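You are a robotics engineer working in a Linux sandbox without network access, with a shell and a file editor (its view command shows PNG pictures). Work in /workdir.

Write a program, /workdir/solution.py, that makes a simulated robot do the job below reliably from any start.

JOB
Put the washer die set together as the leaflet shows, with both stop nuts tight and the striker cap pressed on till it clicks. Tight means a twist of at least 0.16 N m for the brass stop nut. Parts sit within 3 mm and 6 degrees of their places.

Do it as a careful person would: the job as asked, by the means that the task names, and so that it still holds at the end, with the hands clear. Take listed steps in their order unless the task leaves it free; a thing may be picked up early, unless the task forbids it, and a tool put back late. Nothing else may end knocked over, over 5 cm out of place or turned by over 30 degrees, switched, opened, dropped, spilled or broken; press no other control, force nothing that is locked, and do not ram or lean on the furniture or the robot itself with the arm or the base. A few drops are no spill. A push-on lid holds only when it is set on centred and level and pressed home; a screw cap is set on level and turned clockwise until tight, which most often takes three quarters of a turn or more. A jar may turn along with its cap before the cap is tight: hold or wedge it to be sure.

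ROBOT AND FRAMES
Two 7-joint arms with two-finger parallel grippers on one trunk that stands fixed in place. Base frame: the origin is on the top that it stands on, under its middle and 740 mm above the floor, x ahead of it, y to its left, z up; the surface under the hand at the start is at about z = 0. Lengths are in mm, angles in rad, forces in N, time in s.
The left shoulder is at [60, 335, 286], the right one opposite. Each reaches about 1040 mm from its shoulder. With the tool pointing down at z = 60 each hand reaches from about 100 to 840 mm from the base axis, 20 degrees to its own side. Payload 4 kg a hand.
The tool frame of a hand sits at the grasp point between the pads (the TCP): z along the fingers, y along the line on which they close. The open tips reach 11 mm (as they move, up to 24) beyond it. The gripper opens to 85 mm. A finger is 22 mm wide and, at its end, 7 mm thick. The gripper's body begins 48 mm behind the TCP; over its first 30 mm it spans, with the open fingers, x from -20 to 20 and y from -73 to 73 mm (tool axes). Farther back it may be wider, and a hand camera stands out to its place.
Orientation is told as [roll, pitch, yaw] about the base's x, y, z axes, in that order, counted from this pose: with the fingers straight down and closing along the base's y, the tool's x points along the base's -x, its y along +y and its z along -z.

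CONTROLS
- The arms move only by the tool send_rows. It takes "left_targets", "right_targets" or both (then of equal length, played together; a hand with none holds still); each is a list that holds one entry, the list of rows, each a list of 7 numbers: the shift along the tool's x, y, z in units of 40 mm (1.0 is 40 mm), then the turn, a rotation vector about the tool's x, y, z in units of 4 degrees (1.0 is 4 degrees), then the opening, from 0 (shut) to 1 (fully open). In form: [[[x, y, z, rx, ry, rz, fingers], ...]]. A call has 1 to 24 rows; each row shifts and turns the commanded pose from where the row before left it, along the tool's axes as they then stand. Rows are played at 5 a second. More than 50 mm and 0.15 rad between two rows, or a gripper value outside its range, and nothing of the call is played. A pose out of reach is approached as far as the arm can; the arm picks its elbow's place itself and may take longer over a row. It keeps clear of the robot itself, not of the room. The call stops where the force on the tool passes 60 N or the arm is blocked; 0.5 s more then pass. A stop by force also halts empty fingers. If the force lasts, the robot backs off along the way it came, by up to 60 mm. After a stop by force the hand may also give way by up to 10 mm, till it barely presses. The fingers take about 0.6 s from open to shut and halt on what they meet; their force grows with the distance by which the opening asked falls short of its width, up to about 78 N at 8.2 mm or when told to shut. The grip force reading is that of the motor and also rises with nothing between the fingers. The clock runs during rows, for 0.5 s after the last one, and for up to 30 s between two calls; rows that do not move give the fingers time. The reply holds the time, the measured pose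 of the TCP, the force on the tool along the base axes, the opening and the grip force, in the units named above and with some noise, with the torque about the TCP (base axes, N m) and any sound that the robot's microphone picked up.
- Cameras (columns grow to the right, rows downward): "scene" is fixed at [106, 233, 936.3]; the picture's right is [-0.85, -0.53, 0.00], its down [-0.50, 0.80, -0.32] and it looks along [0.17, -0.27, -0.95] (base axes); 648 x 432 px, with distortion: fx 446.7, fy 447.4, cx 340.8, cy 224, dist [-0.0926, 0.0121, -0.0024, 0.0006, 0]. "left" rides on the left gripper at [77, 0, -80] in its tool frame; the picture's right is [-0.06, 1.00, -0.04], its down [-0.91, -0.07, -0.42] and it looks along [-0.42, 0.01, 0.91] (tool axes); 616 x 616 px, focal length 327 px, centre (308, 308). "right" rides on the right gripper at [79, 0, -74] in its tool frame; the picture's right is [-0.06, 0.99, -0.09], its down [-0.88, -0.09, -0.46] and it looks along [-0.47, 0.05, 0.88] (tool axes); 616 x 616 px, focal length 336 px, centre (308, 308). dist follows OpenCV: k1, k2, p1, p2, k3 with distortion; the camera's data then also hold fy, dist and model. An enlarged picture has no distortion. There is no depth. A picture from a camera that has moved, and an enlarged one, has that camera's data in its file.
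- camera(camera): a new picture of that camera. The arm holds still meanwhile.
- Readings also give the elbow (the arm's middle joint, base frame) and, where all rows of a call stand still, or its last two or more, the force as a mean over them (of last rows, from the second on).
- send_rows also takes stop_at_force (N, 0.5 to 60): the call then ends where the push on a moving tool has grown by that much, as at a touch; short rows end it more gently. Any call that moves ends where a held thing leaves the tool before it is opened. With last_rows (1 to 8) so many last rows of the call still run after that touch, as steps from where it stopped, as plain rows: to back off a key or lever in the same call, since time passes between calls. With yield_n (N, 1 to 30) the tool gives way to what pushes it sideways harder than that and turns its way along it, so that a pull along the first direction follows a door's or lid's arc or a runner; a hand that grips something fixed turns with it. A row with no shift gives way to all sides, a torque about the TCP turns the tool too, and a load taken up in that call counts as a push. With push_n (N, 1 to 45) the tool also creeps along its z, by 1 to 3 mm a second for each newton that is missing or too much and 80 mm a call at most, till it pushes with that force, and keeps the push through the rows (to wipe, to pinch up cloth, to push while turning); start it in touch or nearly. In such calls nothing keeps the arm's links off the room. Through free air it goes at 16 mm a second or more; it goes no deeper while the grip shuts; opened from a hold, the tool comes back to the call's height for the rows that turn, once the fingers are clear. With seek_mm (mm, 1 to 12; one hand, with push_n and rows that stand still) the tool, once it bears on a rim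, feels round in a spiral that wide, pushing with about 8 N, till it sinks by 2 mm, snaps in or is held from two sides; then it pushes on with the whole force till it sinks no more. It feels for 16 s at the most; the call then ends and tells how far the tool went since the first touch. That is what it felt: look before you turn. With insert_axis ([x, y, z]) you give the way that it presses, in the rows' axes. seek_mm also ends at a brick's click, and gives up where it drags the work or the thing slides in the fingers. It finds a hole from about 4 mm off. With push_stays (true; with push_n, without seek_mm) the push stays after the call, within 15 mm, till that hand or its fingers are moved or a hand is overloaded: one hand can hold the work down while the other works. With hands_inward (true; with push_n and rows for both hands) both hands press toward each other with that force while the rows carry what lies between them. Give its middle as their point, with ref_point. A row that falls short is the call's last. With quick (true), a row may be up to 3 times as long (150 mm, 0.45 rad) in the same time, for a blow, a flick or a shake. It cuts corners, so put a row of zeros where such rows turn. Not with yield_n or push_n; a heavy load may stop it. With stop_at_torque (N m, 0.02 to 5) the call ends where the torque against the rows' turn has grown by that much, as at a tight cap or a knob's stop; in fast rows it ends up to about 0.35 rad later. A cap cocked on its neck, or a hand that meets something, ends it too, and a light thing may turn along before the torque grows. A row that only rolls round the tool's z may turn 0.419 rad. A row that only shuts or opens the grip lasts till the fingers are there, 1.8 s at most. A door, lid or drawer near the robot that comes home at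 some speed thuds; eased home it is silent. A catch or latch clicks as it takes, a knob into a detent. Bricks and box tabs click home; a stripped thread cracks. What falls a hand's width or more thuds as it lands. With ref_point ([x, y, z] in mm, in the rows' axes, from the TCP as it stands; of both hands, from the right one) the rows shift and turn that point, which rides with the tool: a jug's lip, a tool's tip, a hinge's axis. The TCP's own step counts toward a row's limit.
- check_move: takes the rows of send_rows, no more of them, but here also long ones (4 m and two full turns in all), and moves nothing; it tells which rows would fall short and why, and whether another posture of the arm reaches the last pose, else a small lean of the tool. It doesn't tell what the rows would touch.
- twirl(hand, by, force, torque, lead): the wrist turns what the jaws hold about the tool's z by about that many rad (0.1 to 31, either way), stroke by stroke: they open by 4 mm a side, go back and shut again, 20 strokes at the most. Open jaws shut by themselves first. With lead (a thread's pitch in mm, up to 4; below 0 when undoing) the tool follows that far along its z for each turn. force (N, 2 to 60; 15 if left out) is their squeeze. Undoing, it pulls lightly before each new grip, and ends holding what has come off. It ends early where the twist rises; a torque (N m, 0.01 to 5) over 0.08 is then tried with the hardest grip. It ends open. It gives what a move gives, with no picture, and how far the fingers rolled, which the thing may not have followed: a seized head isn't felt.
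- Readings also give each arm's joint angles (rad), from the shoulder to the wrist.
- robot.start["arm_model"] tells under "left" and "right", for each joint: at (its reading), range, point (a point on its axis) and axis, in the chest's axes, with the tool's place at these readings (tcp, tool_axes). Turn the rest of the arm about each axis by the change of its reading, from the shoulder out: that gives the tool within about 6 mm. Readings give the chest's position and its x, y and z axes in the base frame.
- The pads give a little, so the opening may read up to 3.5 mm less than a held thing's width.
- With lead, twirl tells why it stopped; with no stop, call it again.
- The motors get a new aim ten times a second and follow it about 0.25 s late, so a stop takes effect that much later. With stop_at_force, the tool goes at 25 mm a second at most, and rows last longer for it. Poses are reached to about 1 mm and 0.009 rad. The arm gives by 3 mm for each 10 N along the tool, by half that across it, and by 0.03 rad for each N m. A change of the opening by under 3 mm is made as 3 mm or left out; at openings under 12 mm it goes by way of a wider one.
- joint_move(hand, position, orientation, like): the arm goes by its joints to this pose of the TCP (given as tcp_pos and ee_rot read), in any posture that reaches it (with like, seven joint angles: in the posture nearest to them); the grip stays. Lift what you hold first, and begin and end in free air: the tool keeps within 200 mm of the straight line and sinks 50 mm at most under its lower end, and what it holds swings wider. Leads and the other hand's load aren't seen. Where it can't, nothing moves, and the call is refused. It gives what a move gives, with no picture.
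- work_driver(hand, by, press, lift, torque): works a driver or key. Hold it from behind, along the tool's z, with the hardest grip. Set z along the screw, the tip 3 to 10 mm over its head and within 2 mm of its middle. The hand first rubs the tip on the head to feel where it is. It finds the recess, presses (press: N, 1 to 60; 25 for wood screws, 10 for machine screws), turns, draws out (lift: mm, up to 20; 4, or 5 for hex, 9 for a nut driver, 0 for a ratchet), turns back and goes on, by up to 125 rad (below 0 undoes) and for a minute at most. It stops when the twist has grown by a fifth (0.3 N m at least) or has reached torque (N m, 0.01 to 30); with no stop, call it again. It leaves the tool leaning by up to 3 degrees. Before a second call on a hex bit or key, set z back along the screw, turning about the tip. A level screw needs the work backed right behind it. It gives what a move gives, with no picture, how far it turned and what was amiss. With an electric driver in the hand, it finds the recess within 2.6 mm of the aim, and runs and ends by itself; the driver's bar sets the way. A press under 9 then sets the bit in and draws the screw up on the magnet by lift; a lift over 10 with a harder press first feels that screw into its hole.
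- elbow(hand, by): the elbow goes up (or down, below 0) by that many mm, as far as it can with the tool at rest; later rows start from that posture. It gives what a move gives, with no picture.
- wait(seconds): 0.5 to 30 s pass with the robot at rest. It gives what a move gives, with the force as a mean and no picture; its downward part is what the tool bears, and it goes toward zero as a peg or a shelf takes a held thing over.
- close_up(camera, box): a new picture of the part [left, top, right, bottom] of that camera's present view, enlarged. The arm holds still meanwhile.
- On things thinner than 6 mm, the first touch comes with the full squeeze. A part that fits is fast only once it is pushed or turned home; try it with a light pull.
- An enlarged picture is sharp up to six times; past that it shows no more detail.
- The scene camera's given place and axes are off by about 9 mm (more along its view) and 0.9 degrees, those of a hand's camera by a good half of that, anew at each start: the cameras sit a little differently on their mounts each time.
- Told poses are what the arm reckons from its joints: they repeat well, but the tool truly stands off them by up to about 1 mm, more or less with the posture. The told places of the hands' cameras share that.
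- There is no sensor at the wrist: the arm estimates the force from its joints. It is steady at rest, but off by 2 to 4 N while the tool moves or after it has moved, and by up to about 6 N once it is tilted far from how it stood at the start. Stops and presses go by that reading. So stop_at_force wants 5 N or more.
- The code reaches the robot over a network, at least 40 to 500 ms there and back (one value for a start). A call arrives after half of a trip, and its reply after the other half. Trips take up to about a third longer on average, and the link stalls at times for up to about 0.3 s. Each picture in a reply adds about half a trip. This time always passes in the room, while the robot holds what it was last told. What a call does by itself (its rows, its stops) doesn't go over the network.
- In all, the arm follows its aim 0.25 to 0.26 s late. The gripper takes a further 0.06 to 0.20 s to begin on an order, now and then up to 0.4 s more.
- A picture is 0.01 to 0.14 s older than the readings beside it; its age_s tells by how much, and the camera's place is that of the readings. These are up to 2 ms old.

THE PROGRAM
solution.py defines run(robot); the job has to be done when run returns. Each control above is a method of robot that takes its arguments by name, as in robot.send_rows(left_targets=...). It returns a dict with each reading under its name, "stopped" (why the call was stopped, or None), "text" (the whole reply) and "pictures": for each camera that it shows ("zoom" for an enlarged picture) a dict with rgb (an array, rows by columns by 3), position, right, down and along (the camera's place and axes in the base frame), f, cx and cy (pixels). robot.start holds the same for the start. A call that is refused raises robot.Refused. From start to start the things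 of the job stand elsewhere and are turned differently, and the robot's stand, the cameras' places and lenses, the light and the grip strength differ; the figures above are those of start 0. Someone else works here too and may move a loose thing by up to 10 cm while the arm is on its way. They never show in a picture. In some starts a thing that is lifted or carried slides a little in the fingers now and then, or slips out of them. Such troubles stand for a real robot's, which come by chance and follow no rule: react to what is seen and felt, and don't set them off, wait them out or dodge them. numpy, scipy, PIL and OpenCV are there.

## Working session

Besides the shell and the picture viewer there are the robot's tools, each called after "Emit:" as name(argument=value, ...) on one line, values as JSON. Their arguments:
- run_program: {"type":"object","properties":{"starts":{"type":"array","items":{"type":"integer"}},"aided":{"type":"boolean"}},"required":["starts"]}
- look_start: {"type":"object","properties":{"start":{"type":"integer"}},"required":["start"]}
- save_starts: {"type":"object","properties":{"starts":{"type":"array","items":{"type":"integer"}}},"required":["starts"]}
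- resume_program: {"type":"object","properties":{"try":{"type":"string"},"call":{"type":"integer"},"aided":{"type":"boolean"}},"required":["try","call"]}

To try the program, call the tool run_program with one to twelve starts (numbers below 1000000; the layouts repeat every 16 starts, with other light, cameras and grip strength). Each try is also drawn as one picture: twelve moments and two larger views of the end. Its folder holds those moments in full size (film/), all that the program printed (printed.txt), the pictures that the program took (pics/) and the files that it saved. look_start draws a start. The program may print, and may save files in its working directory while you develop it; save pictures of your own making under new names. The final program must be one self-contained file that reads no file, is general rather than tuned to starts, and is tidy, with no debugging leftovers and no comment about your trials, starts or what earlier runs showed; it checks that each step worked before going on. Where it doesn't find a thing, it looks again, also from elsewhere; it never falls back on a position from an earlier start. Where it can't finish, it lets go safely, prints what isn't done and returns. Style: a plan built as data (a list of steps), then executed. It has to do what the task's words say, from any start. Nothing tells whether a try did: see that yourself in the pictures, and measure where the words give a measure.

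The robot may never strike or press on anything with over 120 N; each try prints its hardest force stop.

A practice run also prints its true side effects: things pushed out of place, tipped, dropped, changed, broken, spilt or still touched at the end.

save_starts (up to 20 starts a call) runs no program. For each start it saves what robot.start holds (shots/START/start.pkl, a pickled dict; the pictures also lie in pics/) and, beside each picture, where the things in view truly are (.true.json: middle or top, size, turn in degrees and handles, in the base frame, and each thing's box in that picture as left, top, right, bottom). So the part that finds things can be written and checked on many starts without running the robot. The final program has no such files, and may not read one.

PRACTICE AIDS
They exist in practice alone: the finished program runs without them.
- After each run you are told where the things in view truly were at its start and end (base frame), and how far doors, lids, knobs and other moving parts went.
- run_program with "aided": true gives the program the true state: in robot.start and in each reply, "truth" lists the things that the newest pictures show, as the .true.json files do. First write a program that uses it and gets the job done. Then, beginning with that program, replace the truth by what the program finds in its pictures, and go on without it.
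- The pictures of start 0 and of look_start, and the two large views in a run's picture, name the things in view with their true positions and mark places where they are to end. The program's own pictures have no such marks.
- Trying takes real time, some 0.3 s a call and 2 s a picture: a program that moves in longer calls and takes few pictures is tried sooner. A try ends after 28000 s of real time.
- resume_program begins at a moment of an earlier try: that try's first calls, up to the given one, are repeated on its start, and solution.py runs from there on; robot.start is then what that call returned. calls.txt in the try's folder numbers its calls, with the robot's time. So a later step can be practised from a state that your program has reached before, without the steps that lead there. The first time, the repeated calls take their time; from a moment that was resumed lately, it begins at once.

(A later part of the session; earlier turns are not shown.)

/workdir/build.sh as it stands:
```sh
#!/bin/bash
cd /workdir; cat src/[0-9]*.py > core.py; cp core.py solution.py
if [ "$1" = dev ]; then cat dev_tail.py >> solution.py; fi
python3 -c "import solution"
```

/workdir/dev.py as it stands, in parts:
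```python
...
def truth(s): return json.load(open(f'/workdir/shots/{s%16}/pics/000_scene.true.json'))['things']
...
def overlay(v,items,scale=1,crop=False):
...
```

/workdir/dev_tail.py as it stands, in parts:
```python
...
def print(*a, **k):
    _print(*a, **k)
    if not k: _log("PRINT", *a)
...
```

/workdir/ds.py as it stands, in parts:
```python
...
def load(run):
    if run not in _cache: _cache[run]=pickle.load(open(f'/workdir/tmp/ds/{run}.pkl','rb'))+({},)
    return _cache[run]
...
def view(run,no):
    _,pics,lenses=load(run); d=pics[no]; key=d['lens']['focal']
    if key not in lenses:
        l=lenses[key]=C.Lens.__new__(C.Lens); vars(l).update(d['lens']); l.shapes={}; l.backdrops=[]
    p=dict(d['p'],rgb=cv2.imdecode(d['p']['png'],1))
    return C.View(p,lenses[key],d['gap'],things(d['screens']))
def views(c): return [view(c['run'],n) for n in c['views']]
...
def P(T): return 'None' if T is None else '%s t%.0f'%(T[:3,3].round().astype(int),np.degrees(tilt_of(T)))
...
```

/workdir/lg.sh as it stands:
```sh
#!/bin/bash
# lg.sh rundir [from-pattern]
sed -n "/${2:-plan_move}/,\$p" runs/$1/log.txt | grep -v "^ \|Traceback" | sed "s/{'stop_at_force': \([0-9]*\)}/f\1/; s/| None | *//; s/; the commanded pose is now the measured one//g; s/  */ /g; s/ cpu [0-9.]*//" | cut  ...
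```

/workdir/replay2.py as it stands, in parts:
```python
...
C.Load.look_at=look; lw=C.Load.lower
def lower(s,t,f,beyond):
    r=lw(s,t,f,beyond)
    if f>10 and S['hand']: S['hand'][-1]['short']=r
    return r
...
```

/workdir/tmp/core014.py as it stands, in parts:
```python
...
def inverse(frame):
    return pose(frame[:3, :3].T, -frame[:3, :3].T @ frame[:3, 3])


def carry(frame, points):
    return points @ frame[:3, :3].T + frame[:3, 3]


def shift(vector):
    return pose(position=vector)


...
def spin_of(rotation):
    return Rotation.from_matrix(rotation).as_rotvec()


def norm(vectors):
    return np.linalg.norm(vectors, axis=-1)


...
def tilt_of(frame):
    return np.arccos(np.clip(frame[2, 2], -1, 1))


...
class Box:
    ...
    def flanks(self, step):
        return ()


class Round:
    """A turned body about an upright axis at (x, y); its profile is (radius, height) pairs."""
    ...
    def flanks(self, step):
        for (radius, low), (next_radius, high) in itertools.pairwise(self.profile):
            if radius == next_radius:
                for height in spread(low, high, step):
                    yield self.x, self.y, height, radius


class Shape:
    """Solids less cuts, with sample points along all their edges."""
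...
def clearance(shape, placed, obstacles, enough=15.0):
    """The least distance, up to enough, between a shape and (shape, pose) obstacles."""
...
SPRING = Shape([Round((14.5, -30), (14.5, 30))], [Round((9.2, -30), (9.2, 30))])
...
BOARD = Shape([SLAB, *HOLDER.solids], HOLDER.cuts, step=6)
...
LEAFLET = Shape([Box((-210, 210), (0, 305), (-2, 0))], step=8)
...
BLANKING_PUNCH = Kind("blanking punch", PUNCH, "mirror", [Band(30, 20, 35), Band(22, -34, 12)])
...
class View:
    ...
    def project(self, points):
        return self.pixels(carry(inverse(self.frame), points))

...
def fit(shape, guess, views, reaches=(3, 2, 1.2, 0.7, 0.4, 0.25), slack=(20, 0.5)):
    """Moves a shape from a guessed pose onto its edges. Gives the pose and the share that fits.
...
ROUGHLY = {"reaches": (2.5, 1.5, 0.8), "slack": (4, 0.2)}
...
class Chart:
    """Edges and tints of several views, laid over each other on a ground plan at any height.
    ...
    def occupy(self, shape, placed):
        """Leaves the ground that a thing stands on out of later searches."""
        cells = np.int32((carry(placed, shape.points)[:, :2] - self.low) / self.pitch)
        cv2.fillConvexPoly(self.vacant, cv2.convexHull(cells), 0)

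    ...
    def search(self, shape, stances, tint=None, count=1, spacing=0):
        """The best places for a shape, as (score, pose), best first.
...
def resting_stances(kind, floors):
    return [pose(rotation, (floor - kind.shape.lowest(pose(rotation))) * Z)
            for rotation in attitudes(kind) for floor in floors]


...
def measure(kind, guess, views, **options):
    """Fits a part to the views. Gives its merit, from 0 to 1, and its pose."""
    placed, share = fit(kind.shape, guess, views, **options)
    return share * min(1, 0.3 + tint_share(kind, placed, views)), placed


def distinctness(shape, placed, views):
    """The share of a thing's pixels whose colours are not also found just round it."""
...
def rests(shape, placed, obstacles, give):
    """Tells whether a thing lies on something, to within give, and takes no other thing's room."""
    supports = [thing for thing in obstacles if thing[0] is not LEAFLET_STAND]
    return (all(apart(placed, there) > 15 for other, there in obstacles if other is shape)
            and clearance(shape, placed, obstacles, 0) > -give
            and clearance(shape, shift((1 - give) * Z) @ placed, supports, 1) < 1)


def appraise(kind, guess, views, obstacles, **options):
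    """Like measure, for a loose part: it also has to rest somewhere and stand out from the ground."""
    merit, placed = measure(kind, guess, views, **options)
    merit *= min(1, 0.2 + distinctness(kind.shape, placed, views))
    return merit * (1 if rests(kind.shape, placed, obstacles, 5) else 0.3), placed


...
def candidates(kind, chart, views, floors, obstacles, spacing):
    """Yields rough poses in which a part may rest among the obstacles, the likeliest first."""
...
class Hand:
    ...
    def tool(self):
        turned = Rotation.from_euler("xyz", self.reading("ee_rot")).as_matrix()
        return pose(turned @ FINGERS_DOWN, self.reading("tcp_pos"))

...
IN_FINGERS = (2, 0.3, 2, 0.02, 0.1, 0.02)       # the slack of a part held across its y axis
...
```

View /workdir/tmp/a.jpg

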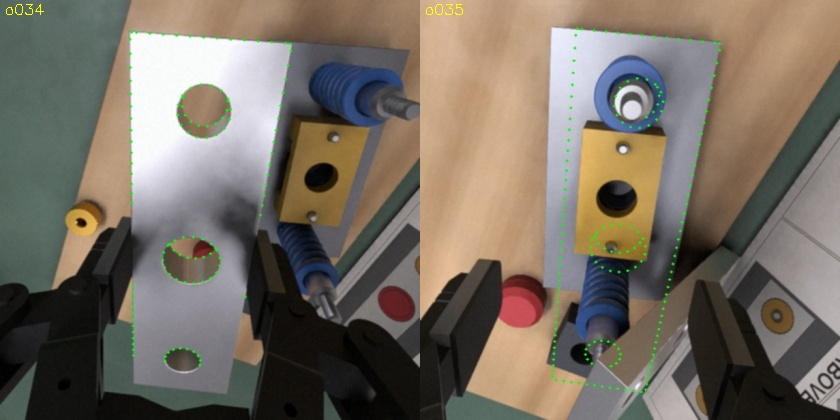

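```bash
cd /workdir && sleep 570; cat tmp/r1.txt tmp/r2.txt
```

```text
014_start10 401 401 36 10
014_start12 364 364 26 13
Traceback (most recent call last):
  File "/workdir/replay2.py", line 53, in <module>
    for d in sys.argv[2:]: go(d)
                           ~~^^^
  File "/workdir/replay2.py", line 48, in go
    try: C.run(R())
         ~~~~~^^^^^
  File "/workdir/tmp/core010.py", line 1499, in run
    while steps and carry_out(bench, steps):
                    ~~~~~~~~~^^^^^^^^^^^^^^
  File "/workdir/tmp/core010.py", line 1489, in carry_out
    step.action(bench, step.seat)
    ~~~~~~~~~~~^^^^^^^^^^^^^^^^^^
  File "/workdir/tmp/core010.py", line 1413, in fit_part
    Load(bench, part, move).deliver(seat)
    ~~~~~~~~~~~~~~~~~~~~~~~~~~~~~~~^^^^^^
  File "/workdir/tmp/core010.py", line 1341, in deliver
    self.enter(seat) if seat else self.set_down(self.move.target)
    ~~~~~~~~~~^^^^^^
  File "/workdir/tmp/core010.py", line 1322, in enter
    short = self.lower(seated, 12)
TypeError: lower() missing 1 required positional argument: 'beyond'
```

```bash
cd /workdir && sed -i 's/def lower(s,t,f,beyond):/def lower(s,t,f,*a,**k):/; s/r=lw(s,t,f,beyond)/r=lw(s,t,f,*a,**k)/' replay2.py && (python3 replay2.py core010 010_start4 010_start6 010_start9 010_start11 010_start1 010_start2 010_start5 010_start7 010_start8 010_start3 > tmp/r2.txt 2>&1 &) ; W=250 ./lg.sh 014_start10 "find_fixtures" | head -40; python3 - <<'EOF'
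from ds import *
cs=[c for c in load('014_start10')[0] if not c['close']]
for c in cs[:8]: print(c['n'],c['kind'],c['views'],[('%.2f'%m,P(T)) for m,T in c['found'][:3]])
print([(t['name'],t['centre']) for t in truth(10)])
V=views(cs[0]); t=[t for t in truth(10) if 'blanking' in t['name']][0]
ims=[]
for v in V:
    p=v.project(np.array(t['centre'])); print(p)
    M=np.c_[3*np.eye(2),150-3*p]; ims.append(cv2.warpAffine(overlay(v,[]),M,(300,300),flags=cv2.INTER_CUBIC))
cv2.imwrite('tmp/a.jpg',np.hstack(ims[1:]))
EOF
```

```text
[31 76s] fit#3 find_fixtures BOARD q0.56 [335.1 -2.1 5.9] t0.0 y-88.2 moved [-2.1 0.3 -0. ]
[31 76s] fit#4 find_fixtures LEAFLET q0.93 [503.2 3.3 -0.9] t60.2 y-88.2 moved [-0.8 1.3 4.1]
[31 76s] sightings die spring ['0.68 [281 -74]', '0.66 [308 244]', '0.02 [304 -93]']
[31 76s] sightings striker cap ['0.78 [ 363 -202]', '0.13 [442 187]', '0.11 [ 179 -225]', '0.09 [317 -99]', '0.04 [317 128]']
[31 76s] sightings stripper bridge ['0.60 [296 145]', '0.09 [313 -94]']
[31 76s] sightings stop nut ['0.67 [ 179 -226]', '0.64 [ 317 -100]', '0.06 [334 118]', '0.05 [215 75]', '0.05 [307 -1]']
[31 76s] sightings die ring ['0.57 [442 187]', '0.08 [ 457 -182]', '0.08 [ 190 -218]', '0.07 [294 -71]', '0.06 [118 301]']
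[31 76s] sightings punch plate ['0.64 [262 33]', '0.12 [ 483 -112]', '0.07 [282 57]', '0.01 [241 8]']
[31 76s] sightings blanking punch ['0.10 [ 87 -272]', '0.10 [ 362 -176]', '0.10 [ 190 -203]', '0.09 [ 292 -105]', '0.05 [493 83]']
[36 122s] inspect blanking punch merit 0.04 [ 133.3 -317.9 17.8] t106.2 y-178.3 from [ 88. -272.3 34.3]
[40 140s] inspect blanking punch merit 0.09 [ 368.1 -179.7 50.7] t21.7 y-80.9 from [ 363. -176.3 45.3]
[44 152s] inspect blanking punch merit 0.08 [ 197.3 -214. 47.2] t19.0 y-161.3 from [ 190.3 -203.9 29.8]
[48 172s] inspect blanking punch merit 0.58 [282.1 -75.2 35. ] t0.0 y76.4 from [ 292.2 -105.2 30.1]
[48 172s] survey spring[281 -74 37] spring[308 244 36] cap[ 363 -202 18] bridge[296 145 17] nut[ 179 -226 5] nut[ 317 -100 16] ring[442 187 16] plate[262 33 14] punch[282 -75 35]
[53 186s] inspect die ring merit 0.67 [442.8 187.2 17.6] t0.0 y73.1 from [442.1 187.7 16.9]
[53 186s] plan_move die ring left cost 1.6 open 58 grasp z23.1 pitch 0; tool [442.8 187.2 40.7] t180.0 y-106.9 -> [411.7 -8.8 54. ] t180.0 y55.4
[56 198s] fit#10 take RING q0.63 [443. 187.2 17.5] t0.3 y73.1 moved [ 0.3 -0. -0.1]
[58 203s] send_rows left f10 pos [443.4 186.9 41.6] F [0.1, -0.9, 0.6] gap 57.2 
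[64 214s] fit#11 follow_shoe GROUP q0.72 [412. -9.1 5.9] t0.0 y-94.0 moved [ 0.3 -0.3 0. ]
[65 214s] fit#12 look_at RING q0.70 [412. -8.5 65.1] t1.0 y-124.7 moved [ 0.3 0.6 -5.5]
[67 219s] send_rows left f12 pos [412.3 -9.5 60.2] F [-1.7, 1.0, 3.7] gap 38.8 
[67 219s] lower die ring short 0.8 drift [-0.6 -0. -5.4] t0.9 y0.0
[71 224s] fit#13 check_seat RING q0.81 [412.1 -9.2 31.5] t0.2 y-94.0 moved [ 0.1 -0.1 0.5]
[76 242s] inspect stripper bridge merit 0.78 [296.8 144.5 18. ] t0.0 y137.8 from [296.2 145. 17.6]
[76 242s] plan_move stripper bridge left cost 1.6 open 62 grasp z21.0 pitch 0; tool [296.8 144.5 39. ] t180.0 y-42.2 -> [412. -9.1 62.9] t180.0 y-94.0
[79 257s] fit#15 take BRIDGE q0.83 [297. 144.8 17.7] t0.2 y137.8 moved [ 0.1 0.3 -0.3]
[81 262s] send_rows left f10 pos [297.4 144.6 38.4] F [-0.7, -0.4, -1.5] gap 62.0 
[86 269s] fit#16 follow_shoe GROUP q0.63 [412.2 -8.8 5.9] t0.0 y-94.1 moved [0.2 0.3 0. ]
[87 269s] fit#17 look_at BRIDGE q0.84 [411.6 -9.2 86. ] t0.1 y85.8 moved [ 0.3 0.3 -0.6]
[89 276s] send_rows left f12 pos [412.3 -9.3 63.4] F [0.2, 0.4, 0.6] gap 44.0 
[89 276s] lower stripper bridge short 0.0 drift [ 0.2 0. -0.5] t0.1 y-0.0
[93 280s] fit#18 check_seat BRIDGE q0.88 [412.4 -8.7 41.6] t0.1 y-94.2 moved [ 0.2 0.1 -0.3]
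[99 298s] inspect die spring merit 0.81 [281.6 -75.1 40.7] t0.0 y94.6 from [282. -74.9 37.6]
[99 298s] plan_move die spring none
[99 298s] plan_move die spring none
[99 298s] plan_move die spring none
[99 298s] plan_move die spring none
[99 298s] SETBACK in drag_clear the fingers cannot get at the die spring
[99 298s] PRINT slip the first spring on its post: the fingers cannot get at the die spring
[111 353s] fit#20 ranked GROUP q0.56 [411.6 -8.6 5.9] t0.0 y-94.3 moved [-0.6 0.1 0. ]
31 DIE_SPRING [3, 5, 19, 21] [('0.68', '[282 -75  38] t0'), ('0.66', '[309 245  37] t1'), ('0.02', '[305 -93   9] t84')]
31 STRIKER_CAP [3, 5, 19, 21] [('0.78', '[ 363 -202   18] t1'), ('0.13', '[442 188  21] t7'), ('0.11', '[ 180 -225    3] t8')]
31 STRIPPER [3, 5, 19, 21] [('0.60', '[296 145  18] t2'), ('0.09', '[313 -95  46] t87')]
31 STOP_NUT [3, 5, 19, 21] [('0.67', '[ 180 -226    5] t3'), ('0.64', '[ 318 -100   16] t2'), ('0.06', '[335 118  19] t87')]
31 DIE_RING [3, 5, 19, 21] [('0.57', '[442 188  17] t1'), ('0.08', '[ 457 -183   25] t94'), ('0.08', '[ 191 -218   22] t46')]
31 PUNCH_PLATE [3, 5, 19, 21] [('0.64', '[263  34  15] t0'), ('0.12', '[ 484 -113   20] t29'), ('0.07', '[283  57  27] t81')]
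31 BLANKING_PUNCH [3, 5, 19, 21] [('0.10', '[  88 -272   34] t113'), ('0.10', '[ 363 -176   45] t17'), ('0.10', '[ 190 -204   30] t2')]
111 DIE_SPRING [104, 106, 109, 111] [('0.64', '[309 244  37] t1'), ('0.63', '[282 -75  38] t1'), ('0.05', '[309 250   4] t83')]
[('die shoe', [412.0, -9.0, 65.0]), ('die ring', [443.0, 187.0, 18.0]), ('yellow stripper bridge', [297.0, 144.0, 19.0]), ('blue die spring', [310.0, 244.0, 37.0]), ('blue die spring', [283.0, -75.0, 37.0]), ('punch plate', [264.0, 33.0, 15.0]), ('blanking punch', [457.0, -182.0, 43.0]), ('red striker cap', [365.0, -203.0, 18.0]), ('brass stop nut', [319.0, -101.0, 16.0]), ('brass stop nut', [181.0, -228.0, 4.0]), ('washer die set leaflet', [601.0, 5.0, 127.0]), ('washer die set kit board', [336.0, -3.0, 13.0])]
[-94.18 229.28]
[146.05 352.6 ]
[399.63 300.1 ]
[167.62 326.53]
```

View /workdir/tmp/a.jpg

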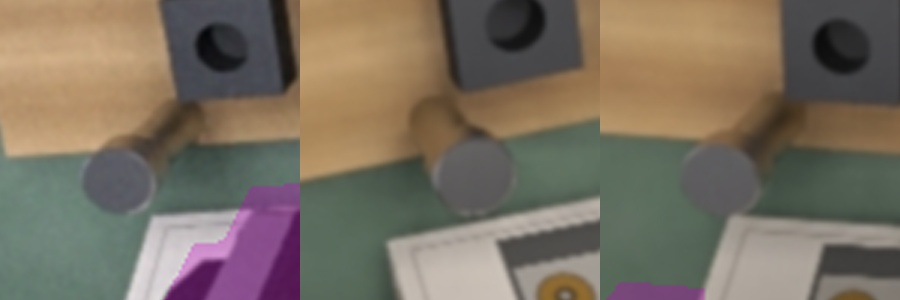

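```bash
cd /workdir && python3 - <<'EOF'
from ds import *
cs=[c for c in load('014_start10')[0] if not c['close']]
c=cs[6]; V=views(c); ob=[(getattr(C,n),T) for n,T in c['obstacles']]; O=dict(c['obstacles']); b=O['GROUND']; m=b[1,3]
ch=Chart(V,(40,m-480),(660,m+480),2,[(BOARD,b),(LEAFLET,O['LEAFLET_STAND'])]); ch.occupy(LEAFLET,O['LEAFLET_STAND'])
for o in ob[3:]: ch.occupy(*o)
k=BLANKING_PUNCH
F=ch.search(k.shape,resting_stances(k,c['floors']),k.tint,5,25)
print(len(F),[('%.2f'%s,P(T)) for s,T in F[:3]],F[499][0])
for i,(s,T) in enumerate(F):
    if norm(T[:2,3]-(457,-182))<15 and tilt_of(T)<.1: print(i,s,P(T),distinctness(k.shape,T,V),rests(k.shape,T,ob,6),clearance(k.shape,T,ob),appraise(k,T,V,ob,**ROUGHLY)[0],measure(k,T,V,**ROUGHLY)[0])
T=shift((457,-182,42)); print(rests(k.shape,T,ob,6),appraise(k,T,V,ob,**ROUGHLY),distinctness(k.shape,T,V))
for i,g in enumerate(candidates(k,ch,V,c['floors'],ob,25)):
    if norm(g[:2,3]-(457,-182))<15: print('cand',i,P(g))
EOF
```

```text
1770 [('0.44', '[284 -60  31] t20'), ('0.39', '[278 -60  31] t20'), ('0.38', '[292 -64  31] t20')] 0.20081350207328796
True (np.float64(0.3025829179635157), array([[   1.  ,    0.07,   -0.  ,  455.87],
       [  -0.07,    1.  ,   -0.  , -181.17],
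       [   0.  ,    0.  ,    1.  ,   42.18],
       [   0.  ,    0.  ,    0.  ,    1.  ]])) 0.6828083403587503
```

```bash
cd /workdir && sleep 500; cat tmp/r1.txt tmp/r2.txt; python3 - <<'EOF'
from ds import *
ims=[]
for r in ['h014_start12','h014_start10']:
    for c in load(r)[0]:
        d=c['nominal']@inverse(c['after']); e=inverse(c['nominal'])@c['after']
        print(r,c['n'],c['kind'],'short',c['short'] and round(c['short'],1),d[:3,3],np.degrees(spin_of(d[:3,:3])))
c=[c for c in load('h014_start12')[0] if 'SPRING' in c['kind']][0]; v=view('h014_start12',c['views'][0])
cv2.imwrite('tmp/a.jpg',np.hstack([np.uint8(v.image[:,:,::-1].clip(0,255)),overlay(v,[(SPRING,v.tool@inverse(c['nominal']))])]))
EOF
```

```text
014_start10 401 401 36 10
014_start12 364 364 26 13
010_start4 345 345 0 9
010_start6 660 660 0 13
h014_start12 51 DIE_RING short 0.5 [-0.   -0.02  1.21] [-0.23  0.03 -0.07]
h014_start12 75 STRIPPER short 0.2 [ 1.43 -0.21 -2.51] [-0.04 -2.51 -0.11]
h014_start12 97 DIE_SPRING short 75.7 [ 1.69 -0.   -0.21] [ 0.43 -4.66 -0.04]
h014_start12 106 DIE_SPRING short 75.6 [ 1.82 -0.12 -0.15] [ 0.36 -5.03 -0.06]
h014_start12 114 DIE_SPRING short 75.6 [ 1.92 -0.1  -0.02] [ 0.26 -5.55 -0.18]
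h014_start12 152 DIE_SPRING short 74.6 [ 2.36 -0.2  -0.64] [-0.22 -4.69 -0.05]
h014_start12 160 DIE_SPRING short 0.0 [ 3.93 -0.39 -0.06] [-0.52 -9.16 -0.12]
h014_start12 183 DIE_SPRING short -0.1 [ 1.94 -0.28 -1.68] [-0.34  0.51 -0.1 ]
h014_start12 207 PUNCH_PLATE short -0.2 [ 0.58 -0.33 -0.54] [-0.27 -0.56 -0.06]
h014_start12 229 STOP_NUT short 5.5 [-0.71 -0.1   4.19] [-0.34 -0.08 -0.04]
h014_start12 264 STOP_NUT short 8.9 [-0.72 -0.01  0.71] [ 0.05  0.9  -0.05]
h014_start12 325 BLANKING_PUNCH short -0.0 [-0.08 -0.14  0.17] [-0.36  0.68 -0.05]
h014_start12 348 STRIKER_CAP short 1.9 [ 0.9  -0.13 -0.82] [ 0.06 -0.57 -0.01]
h014_start10 65 DIE_RING short 0.8 [-0.59 -0.02 -5.43] [0.02 0.95 0.02]
h014_start10 87 STRIPPER short 0.0 [ 0.19  0.01 -0.49] [-0.04 -0.09 -0.01]
h014_start10 130 DIE_SPRING short 0.2 [ 0.63  0.23 -1.3 ] [ 0.15 -3.45 -0.07]
h014_start10 154 DIE_SPRING short -0.9 [ 1.89  0.12 -2.8 ] [-0.31 -0.02  0.08]
h014_start10 176 PUNCH_PLATE short 0.0 [ 0.   -0.09 -0.41] [ 0.01 -0.43 -0.09]
h014_start10 200 STOP_NUT short 8.5 [-0.33  0.03  0.1 ] [-0.13  0.39  0.07]
h014_start10 236 STOP_NUT short 9.5 [-0.75 -0.12 -0.31] [0.21 1.37 0.04]
h014_start10 354 BLANKING_PUNCH short 56.1 [-0.54  0.11  0.33] [ 0.08 -0.03  0.08]
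h014_start10 361 BLANKING_PUNCH short 0.6 [-0.51  0.12  0.32] [ 0.1  -0.05  0.15]
h014_start10 385 STRIKER_CAP short 1.2 [0.18 0.06 0.  ] [ 0.23 -0.05 -0.  ]
```

View /workdir/tmp/a.jpg

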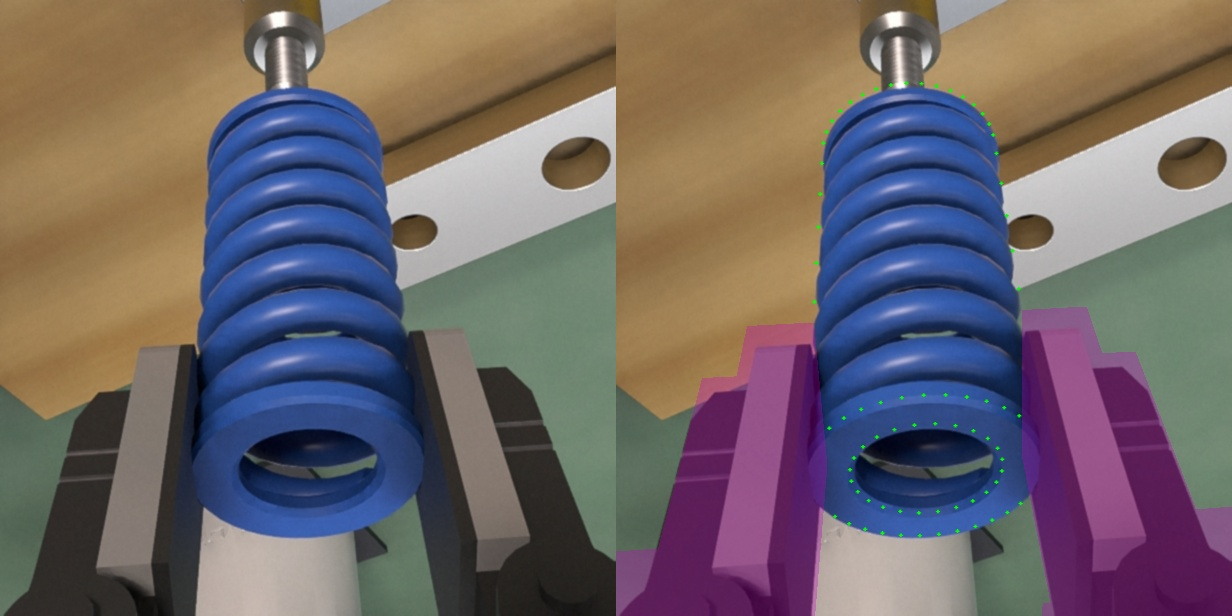

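```bash
cd /workdir && cat > t_hand.py <<'EOF'
from ds import *
import sys
H=sorted(f.split('/')[-1][:-4] for f in glob.glob('/workdir/tmp/ds/h*.pkl'))
def mk(t,r=14.5,ri=9.2,L=30):
    old=Shape.is_sharp; Shape.is_sharp=lambda s,p,t:np.ones(len(p),bool)
    S=Shape([Round((r,-L),(r,-L+t),(r,L-t),(r,L))],[Round((ri,-L),(ri,-L+t),(ri,L-t),(ri,L))]); Shape.is_sharp=old
    S.flanks=S.flanks[1::3]; return S
CS=[(r,c,view(r,c['views'][0])) for r in H for c in load(r)[0] if 'SPRING' in c['kind']]
if __name__=='__main__':
  for t in 2,2.5,3,3.5:
    S=mk(t); out=[]
    for r,c,v in CS:
        e=v.tool@inverse(c['nominal']); T,q=fit(S,e,[v],slack=IN_FINGERS); d=inverse(e)@T
        out.append((q,carry(d,-30*Z)[0],np.degrees(spin_of(d[:3,:3]))[1],d[2,3]))
    out=np.array(out); print(t,out[:,0].mean()); print(out.T.round(1)[1:])
  print([c['short'] and round(c['short']) for r,c,v in CS])
EOF
python3 t_hand.py; cat tmp/r1.txt tmp/r2.txt
```

```text
2 0.53581453283302
[[ 1.4  1.1  0.6  4.5  7.9  2.8  2.3  1.6  2.6  2.9  3.3  3.3  7.4  3. ]
 [ 0.3 -0.8 -0.6 -5.2 -9.3 -1.5 -2.1 -1.4 -1.3 -1.3 -2.2 -1.4 -6.2 -1.7]
 [-0.7 -1.9 -1.1 -0.7 -0.1 -1.  -1.4 -2.  -0.5 -0.6 -0.4 -1.  -0.5 -1.4]]
2.5 0.5870433559945758
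[[ 2.1  1.3  1.2  5.2  8.6  2.7  2.6  1.3  1.6  2.   2.8  2.3  6.8  2.1]
 [-0.5  0.4  0.3 -4.3 -8.6 -1.3 -1.5 -0.6  0.2 -0.1 -0.9  0.2 -4.9 -0.1]
 [-0.8 -2.  -1.7 -1.6 -1.  -0.9 -2.4 -2.2 -0.6 -0.7 -0.7 -1.1 -0.8 -1.7]]
3 0.6626125620846185
[[ 1.4  0.9  1.1  5.2  8.8  1.6  2.8  3.   1.3  1.5  2.1  2.   6.5  1.9]
 [ 0.3  0.7  0.7 -4.  -8.2  0.3 -0.6 -2.2  0.6  0.3 -0.3  0.6 -4.3  0.4]
 [-0.7 -1.9 -1.7 -1.6 -1.1 -0.7 -3.3 -2.3 -0.5 -0.5 -0.5 -1.  -0.8 -1.7]]
3.5 0.5928703687246115
[[ 1.2  0.6  1.   5.2  8.8  1.4  1.5  3.   1.1  1.3  1.9  1.8  6.4  1.7]
 [ 0.3  0.7  0.9 -3.6 -7.9  0.4  0.6 -2.1  1.   0.7  0.1  0.9 -3.9  0.8]
 [-0.7 -1.8 -1.8 -1.8 -1.3 -0.6 -3.1 -2.4 -0.6 -0.5 -0.5 -1.  -0.9 -1.8]]
[1, 0, 9, 9, -1, 0, 0, -1, 76, 76, 76, 75, 0, 0]
014_start10 401 401 36 10
014_start12 364 364 26 13
010_start4 345 345 0 9
010_start6 660 660 0 13
```

```bash
cd /workdir && python3 - <<'EOF'
from t_hand import *
for r_,ri,L in (14.5,9.2,30),(14.3,9.2,30),(14.5,9.0,30),(14.3,9,30),(14.3,8.8,30),(14.5,8.8,30),(14.1,8.8,30),(14.3,8.6,30):
    S=mk(3,r_,ri,L); out=[]
    for r,c,v in CS:
        e=v.tool@inverse(c['nominal']); T,q=fit(S,e,[v],slack=IN_FINGERS); d=inverse(e)@T
        out.append((q,carry(d,-30*Z)[0],np.degrees(spin_of(d[:3,:3]))[1],d[2,3]))
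    out=np.array(out); print(r_,ri,L,out[:,0].mean().round(3),np.median(out,0)[1:],out[:,1].round(1))
EOF
```

```text
14.5 9.2 30 0.663 [ 1.96  0.28 -1.06] [1.4 0.9 1.1 5.2 8.8 1.6 2.8 3.  1.3 1.5 2.1 2.  6.5 1.9]
14.3 9.2 30 0.705 [ 1.25  0.21 -0.68] [ 1.2  0.5  0.5  4.6  8.1  1.3  0.4 -0.1  0.7  1.   1.5  1.5  5.9  1.3]
14.5 9.0 30 0.625 [ 1.95  0.27 -0.91] [1.4 0.9 1.  5.1 8.6 1.6 2.8 2.5 1.3 1.5 2.1 2.  6.5 1.9]
14.3 9 30 0.653 [ 1.23  0.17 -0.56] [1.2 0.5 0.4 4.5 8.  1.3 0.3 0.7 0.7 0.9 1.4 1.4 5.9 1.3]
14.3 8.8 30 0.62 [ 1.22  0.18 -0.68] [1.2 0.5 0.5 4.4 8.1 1.3 0.5 0.8 0.7 0.9 1.4 1.5 5.9 1.2]
14.5 8.8 30 0.6 [ 2.01  0.3  -1.  ] [1.4 0.9 1.1 5.2 8.7 1.6 3.  2.5 1.4 1.6 2.1 2.1 6.6 1.9]
14.1 8.8 30 0.637 [ 0.76 -0.08 -0.37] [ 0.9  0.1 -0.2  3.8  7.2  1.  -0.3 -0.7  0.1  0.3  0.8  0.9  5.2  0.7]
14.3 8.6 30 0.601 [ 1.34  0.15 -0.74] [1.2 0.5 0.6 4.7 8.3 1.3 1.9 0.6 0.8 1.  1.5 1.5 6.  1.4]
```

```bash
cd /workdir && python3 - <<'EOF'
from t_hand import *
for r_,ri,L,t in (14.3,9.3,30,3),(14.3,9.4,30,3),(14.2,9.2,30,3),(14.1,9.1,30,3),(14.0,9.0,30,3),(14.0,9.2,30,3),(14.1,9.3,30,3),(14.2,9.2,30.3,3),(14.2,9.2,29.7,3):
    S=mk(t,r_,ri,L); out=[]
    for r,c,v in CS:
        e=v.tool@inverse(c['nominal']); T,q=fit(S,e,[v],slack=IN_FINGERS); d=inverse(e)@T
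        out.append((q,carry(d,-30*Z)[0],np.degrees(spin_of(d[:3,:3]))[1],d[2,3]))
    out=np.array(out); print(r_,ri,L,out[:,0].mean().round(3),np.median(out,0)[1:],out[:,1].round(1))
print([v.gap for r,c,v in CS])
EOF
```

```text
14.3 9.3 30 0.717 [ 1.25  0.24 -0.72] [ 1.2  0.5  0.6  4.7  8.2  1.3  0.4 -0.1  0.8  1.   1.5  1.5  6.   1.4]
14.3 9.4 30 0.721 [ 1.26  0.29 -0.78] [ 1.2  0.5  0.6  4.8  8.3  1.3  0.5 -0.   0.8  1.1  1.6  1.6  6.   1.4]
14.2 9.2 30 0.711 [ 1.08  0.16 -0.68] [ 1.1  0.3  0.2  4.3  7.8  1.2  0.  -0.4  0.5  0.7  1.2  1.2  5.6  1.1]
14.1 9.1 30 0.698 [ 0.83  0.01 -0.55] [ 0.9  0.2 -0.1  3.9  7.4  1.  -0.3 -0.8  0.2  0.4  0.9  0.9  5.2  0.8]
14.0 9.0 30 0.687 [ 0.52 -0.16 -0.17] [ 0.8  0.  -0.4  3.6  6.9  0.9 -0.7 -1.1 -0.1  0.1  0.6  0.6  4.9  0.4]
14.0 9.2 30 0.707 [ 0.59 -0.05 -0.38] [ 0.8  0.  -0.3  3.7  7.1  0.9 -0.5 -1.  -0.1  0.2  0.7  0.7  5.   0.5]
14.1 9.3 30 0.713 [ 0.89  0.12 -0.68] [ 0.9  0.2  0.   4.1  7.5  1.  -0.2 -0.7  0.2  0.5  1.   1.   5.3  0.8]
14.2 9.2 30.3 0.7 [ 1.77 -0.07 -0.98] [2.2 1.3 0.9 4.9 8.3 2.3 0.4 0.1 1.1 1.3 1.8 1.8 6.1 1.7]
14.2 9.2 29.7 0.716 [ 0.04  0.3  -0.34] [-0.1 -0.6 -0.4  3.7  7.3  0.  -0.2 -1.  -0.2  0.1  0.6  0.6  5.   0.4]
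[28.1, 29.2, 29.1, 29.1, 29.1, 29.1, 28.4, 29.1, 28.0, 28.0, 28.0, 28.7, 28.7, 28.3]
```

```bash
cd /workdir && grep -l "lower blanking punch short 5" runs/014*/log.txt; for s in 10 19 31 14; do grep -B4 -A5 "lower blanking punch short 5" runs/014_start$s/log.txt | cut -c1-250; done; grep -h "lower " runs/014*/log.txt | awk '{for(i=1;i<=NF;i++) if($i=="short") print $(i-1), $(i+1)}' | sort -k1,1 -k2,2n | awk '{a[$1]=a[$1]" "$2} END{for(k in a) print k,a[k]}'
```

```text
runs/014_start10/log.txt
runs/014_start14/log.txt
[347 1350s]    send_rows right {'stop_at_force': 10} pos [ 313.3 -461.7   19. ] F [-2.8, 0.1, 0.1] gap 48.4 | None | 
[353 1362s]   fit#64 follow_shoe GROUP q0.54 [411.4  -8.4   5.9] t0.0 y-94.1 moved [-0.1  0.2  0. ]
[354 1362s]   fit#65 look_at PUNCH q0.78 [411.6  -9.2 157.8] t0.3 y113.1 moved [ 0.5 -0.4  0.3]
[356 1367s]    send_rows right {'stop_at_force': 12} pos [414.7 -15.9 190.1] F [-1.2, 0.7, -2.5] gap 29.6 | stopped in row 6 (right hand): the force on the tool changed by as much as was asked; the commanded pose now lies on the row's line, as far al
[356 1367s] lower blanking punch short 56.1 drift [-0.5  0.1  0.3] t0.1 y0.1 cpu 0.0
[360 1370s]   fit#66 follow_shoe GROUP q0.54 [411.5  -8.5   5.9] t0.0 y-94.1 moved [ 0.1 -0.1  0. ]
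[361 1370s]   fit#67 look_at PUNCH q0.78 [411.1  -7.7 156.8] t0.3 y113.2 moved [0.5 0.1 0.6]
[363 1379s]    send_rows right {'stop_at_force': 12} pos [414.5 -15.5 137.5] F [-2.2, 0.3, -1.4] gap 29.6 | None | 
[364 1380s]    send_rows right {'stop_at_force': 12} pos [414.7 -15.3 134.6] F [-2.7, -0.4, 5.2] gap 29.6 | None | 
[364 1380s] lower blanking punch short 0.6 drift [-0.5  0.1  0.3] t0.1 y0.2 cpu 0.0
[228 872s]    send_rows right {'stop_at_force': 10} pos [ 351.9 -198.8   93.4] F [-0.5, -0.1, -0.4] gap 48.4 | None | 
[233 879s]   fit#44 follow_shoe GROUP q0.61 [375.5  12.4  11.6] t0.0 y-112.0 moved [ 0.6 -0.7 -0. ]
[234 879s]   fit#45 look_at PUNCH q0.75 [375.4  13.4 161.9] t0.5 y-21.5 moved [ 0.3 -0.2  0.2]
[236 883s]    send_rows right {'stop_at_force': 12} pos [376.3  12.4 193. ] F [-1.1, -1.2, -1.3] gap 29.6 | stopped in row 7 (right hand): the force on the tool changed by as much as was asked; the commanded pose now lies on the row's line, as far al
[236 883s] lower blanking punch short 55.6 drift [-0.2  0.2 -0.3] t0.4 y-0.0 cpu 0.0
[240 886s]   fit#46 follow_shoe GROUP q0.62 [375.3  12.5  11.6] t0.0 y-112.0 moved [-0.2  0.2 -0. ]
[241 886s]   fit#47 look_at PUNCH q0.75 [375.7  11.9 163.3] t0.7 y-21.0 moved [ 0.5 -0.5  0.3]
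[243 893s]    send_rows right {'stop_at_force': 12} pos [375.6  12.8 140.9] F [-0.4, -0.1, -4.0] gap 29.6 | None | 
[244 894s]    send_rows right {'stop_at_force': 12} pos [376.   12.8 137.4] F [-0.5, -0.9, 1.4] gap 29.6 | None | 
[244 894s] lower blanking punch short 0.1 drift [ 0.1  0.  -0.2] t0.6 y-0.1 cpu 0.0
cap  0.9 1.0 1.1 1.2 1.2 1.6 1.6 1.7 1.9
nut  -1.8 0.9 1.0 5.5 7.4 7.8 8.1 8.2 8.5 8.6 8.7 8.7 8.7 8.8 8.8 8.9 9.0 9.1 9.1 9.2 9.5
punch  -0.0 0.1 0.2 0.2 0.2 0.4 0.4 0.6 0.9 1.0 1.5 55.6 56.1
plate  -0.6 -0.3 -0.3 -0.2 -0.1 0.0 0.1 0.1 0.1 0.2
ring  0.1 0.3 0.4 0.5 0.5 0.6 0.6 0.7 0.7 0.8
bridge  -0.6 -0.5 -0.4 -0.4 -0.2 -0.1 -0.0 0.0 0.0 0.1 0.2
spring  -0.9 -0.9 -0.7 -0.7 -0.7 -0.7 -0.5 -0.5 -0.4 -0.3 -0.2 -0.1 -0.0 0.0 0.1 0.1 0.2 0.2 0.3 0.9 1.9 74.6 75.5 75.6 75.6 75.7 75.7 75.7 75.9
```

```bash
cd /workdir && sed -n 186,194p runs/014_start9/calls.txt | cut -c1-150; cat > solution.py <<'EOF'
import numpy as np
def show(tag,r): print(tag,r['time_s'],r['right_tcp_pos'],r['right_ft_force'],r['right_finger_gap'],r['right_finger_force'],r.get('heard'),r.get('stopped'))
def run(robot):
    show('start',robot.start)
    robot.camera(camera='right')
    show('wait',robot.wait(seconds=1))
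    robot.close_up(camera='right',box=[130,250,490,610])
    for g in 39,66,39,66:
        show('grip',robot.send_rows(right_targets=[[[0,0,0,0,0,0,g/85]]]))
    robot.close_up(camera='right',box=[130,250,490,610])
    show('up',robot.send_rows(right_targets=[[[0,0,-.125,0,0,0,66/85]]*9],stop_at_force=8))
    robot.close_up(camera='right',box=[130,250,490,610])
EOF
```

```text
186 539.6 s close_up
187 540.2 s close_up
188 543.2 s send_rows
189 547.3 s send_rows
190 548.9 s send_rows
191 550.6 s send_rows
192 551.7 s send_rows
193 552.0 s close_up
194 553.5 s send_rows
```

Emit:
resume_program(try="014_start9", call=190)

```text
start 9: the program ran to its end; ended at 560 s after 10 calls; force stops 0; side effects: none; picture: runs/015_start9/film.png
truly, at the start (base frame, mm): die shoe middle [364.0, -33.0, 60.0], turned -73.0 degrees; die ring middle [387.0, 151.0, 13.0], turned 56.0 degrees; yellow stripper bridge middle [312.0, 154.0, 14.0], turned 173.0 degrees; blue die spring middle [318.0, 301.0, 4.0], turned -3.0 degrees; blue die spring middle [419.0, -240.0, 32.0], turned 148.0 degrees; punch plate middle [212.0, -49.0, 10.0], turned -100.0 degrees; blanking punch middle [281.0, 95.0, 38.0], turned 39.0 degrees; red striker cap middle [334.0, -159.0, 13.0], turned -31.0 degrees; brass stop nut middle [206.0, -162.0, 11.0], turned -175.0 degrees; brass stop nut middle [219.0, -276.0, 11.0], turned -29.0 degrees; washer die set leaflet middle [573.0, -21.0, 123.0], turned -92.0 degrees; washer die set kit board middle [324.0, -22.0, 8.0], turned -91.0 degrees
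truly, at the end (base frame, mm): die shoe middle [364.0, -33.0, 60.0], turned -73.0 degrees; die ring middle [364.0, -33.0, 27.0], turned -4.0 degrees; yellow stripper bridge middle [364.0, -33.0, 38.0], turned 107.0 degrees; blue die spring middle [381.0, -90.0, 56.0], turned -178.0 degrees; blue die spring middle [346.0, 25.0, 56.0], turned -18.0 degrees; punch plate middle [364.0, -32.0, 94.0], turned -73.0 degrees; blanking punch middle [281.0, 95.0, 38.0], turned 39.0 degrees; red striker cap middle [334.0, -159.0, 13.0], turned -31.0 degrees; brass stop nut middle [206.0, -162.0, 11.0], turned -175.0 degrees; brass stop nut middle [219.0, -276.0, 11.0], turned -29.0 degrees; washer die set kit board middle [324.0, -22.0, 8.0], turned -91.0 degrees; washer die set leaflet middle [573.0, -21.0, 123.0], turned -92.0 degrees
start 548.9 [358.3, -34.0, 107.4] [-10.2, -4.9, -3.1] 64.7 0.0 None None
wait 551.0 [358.4, -34.0, 107.4] [-9.9, -4.7, -3.2] 64.7 0.1 None None
grip 552.7 [364.0, -32.3, 110.1] [-1.2, -3.1, 0.9] 48.4 28.7 None None
grip 553.9 [363.4, -31.7, 110.4] [0.2, -0.4, 1.4] 66.9 0.1 None None
grip 555.2 [363.5, -31.8, 110.2] [-0.1, -0.3, 1.2] 47.9 30.1 None None
grip 556.5 [363.5, -31.8, 110.2] [-0.1, -0.5, 1.1] 65.5 0.0 None None
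up 559.4 [364.2, -32.7, 152.7] [-1.3, -0.7, -0.8] 65.5 0.2 None None
```

```bash
cd /workdir && ls runs/015_start9/pics; python3 - <<'EOF'
import cv2,glob,numpy as np
F=sorted(glob.glob('runs/015_start9/pics/*zoom*.png')+glob.glob('runs/015_start9/pics/*zoom*.jpg'))
cv2.imwrite('tmp/a.jpg',np.hstack([cv2.resize(cv2.imread(f),(450,450),interpolation=cv2.INTER_AREA) for f in F[:2]]))
EOF
```

```text
224_right.json
224_right.png
226_zoom.json
226_zoom.png
231_zoom.json
231_zoom.png
233_zoom.json
233_zoom.png
```

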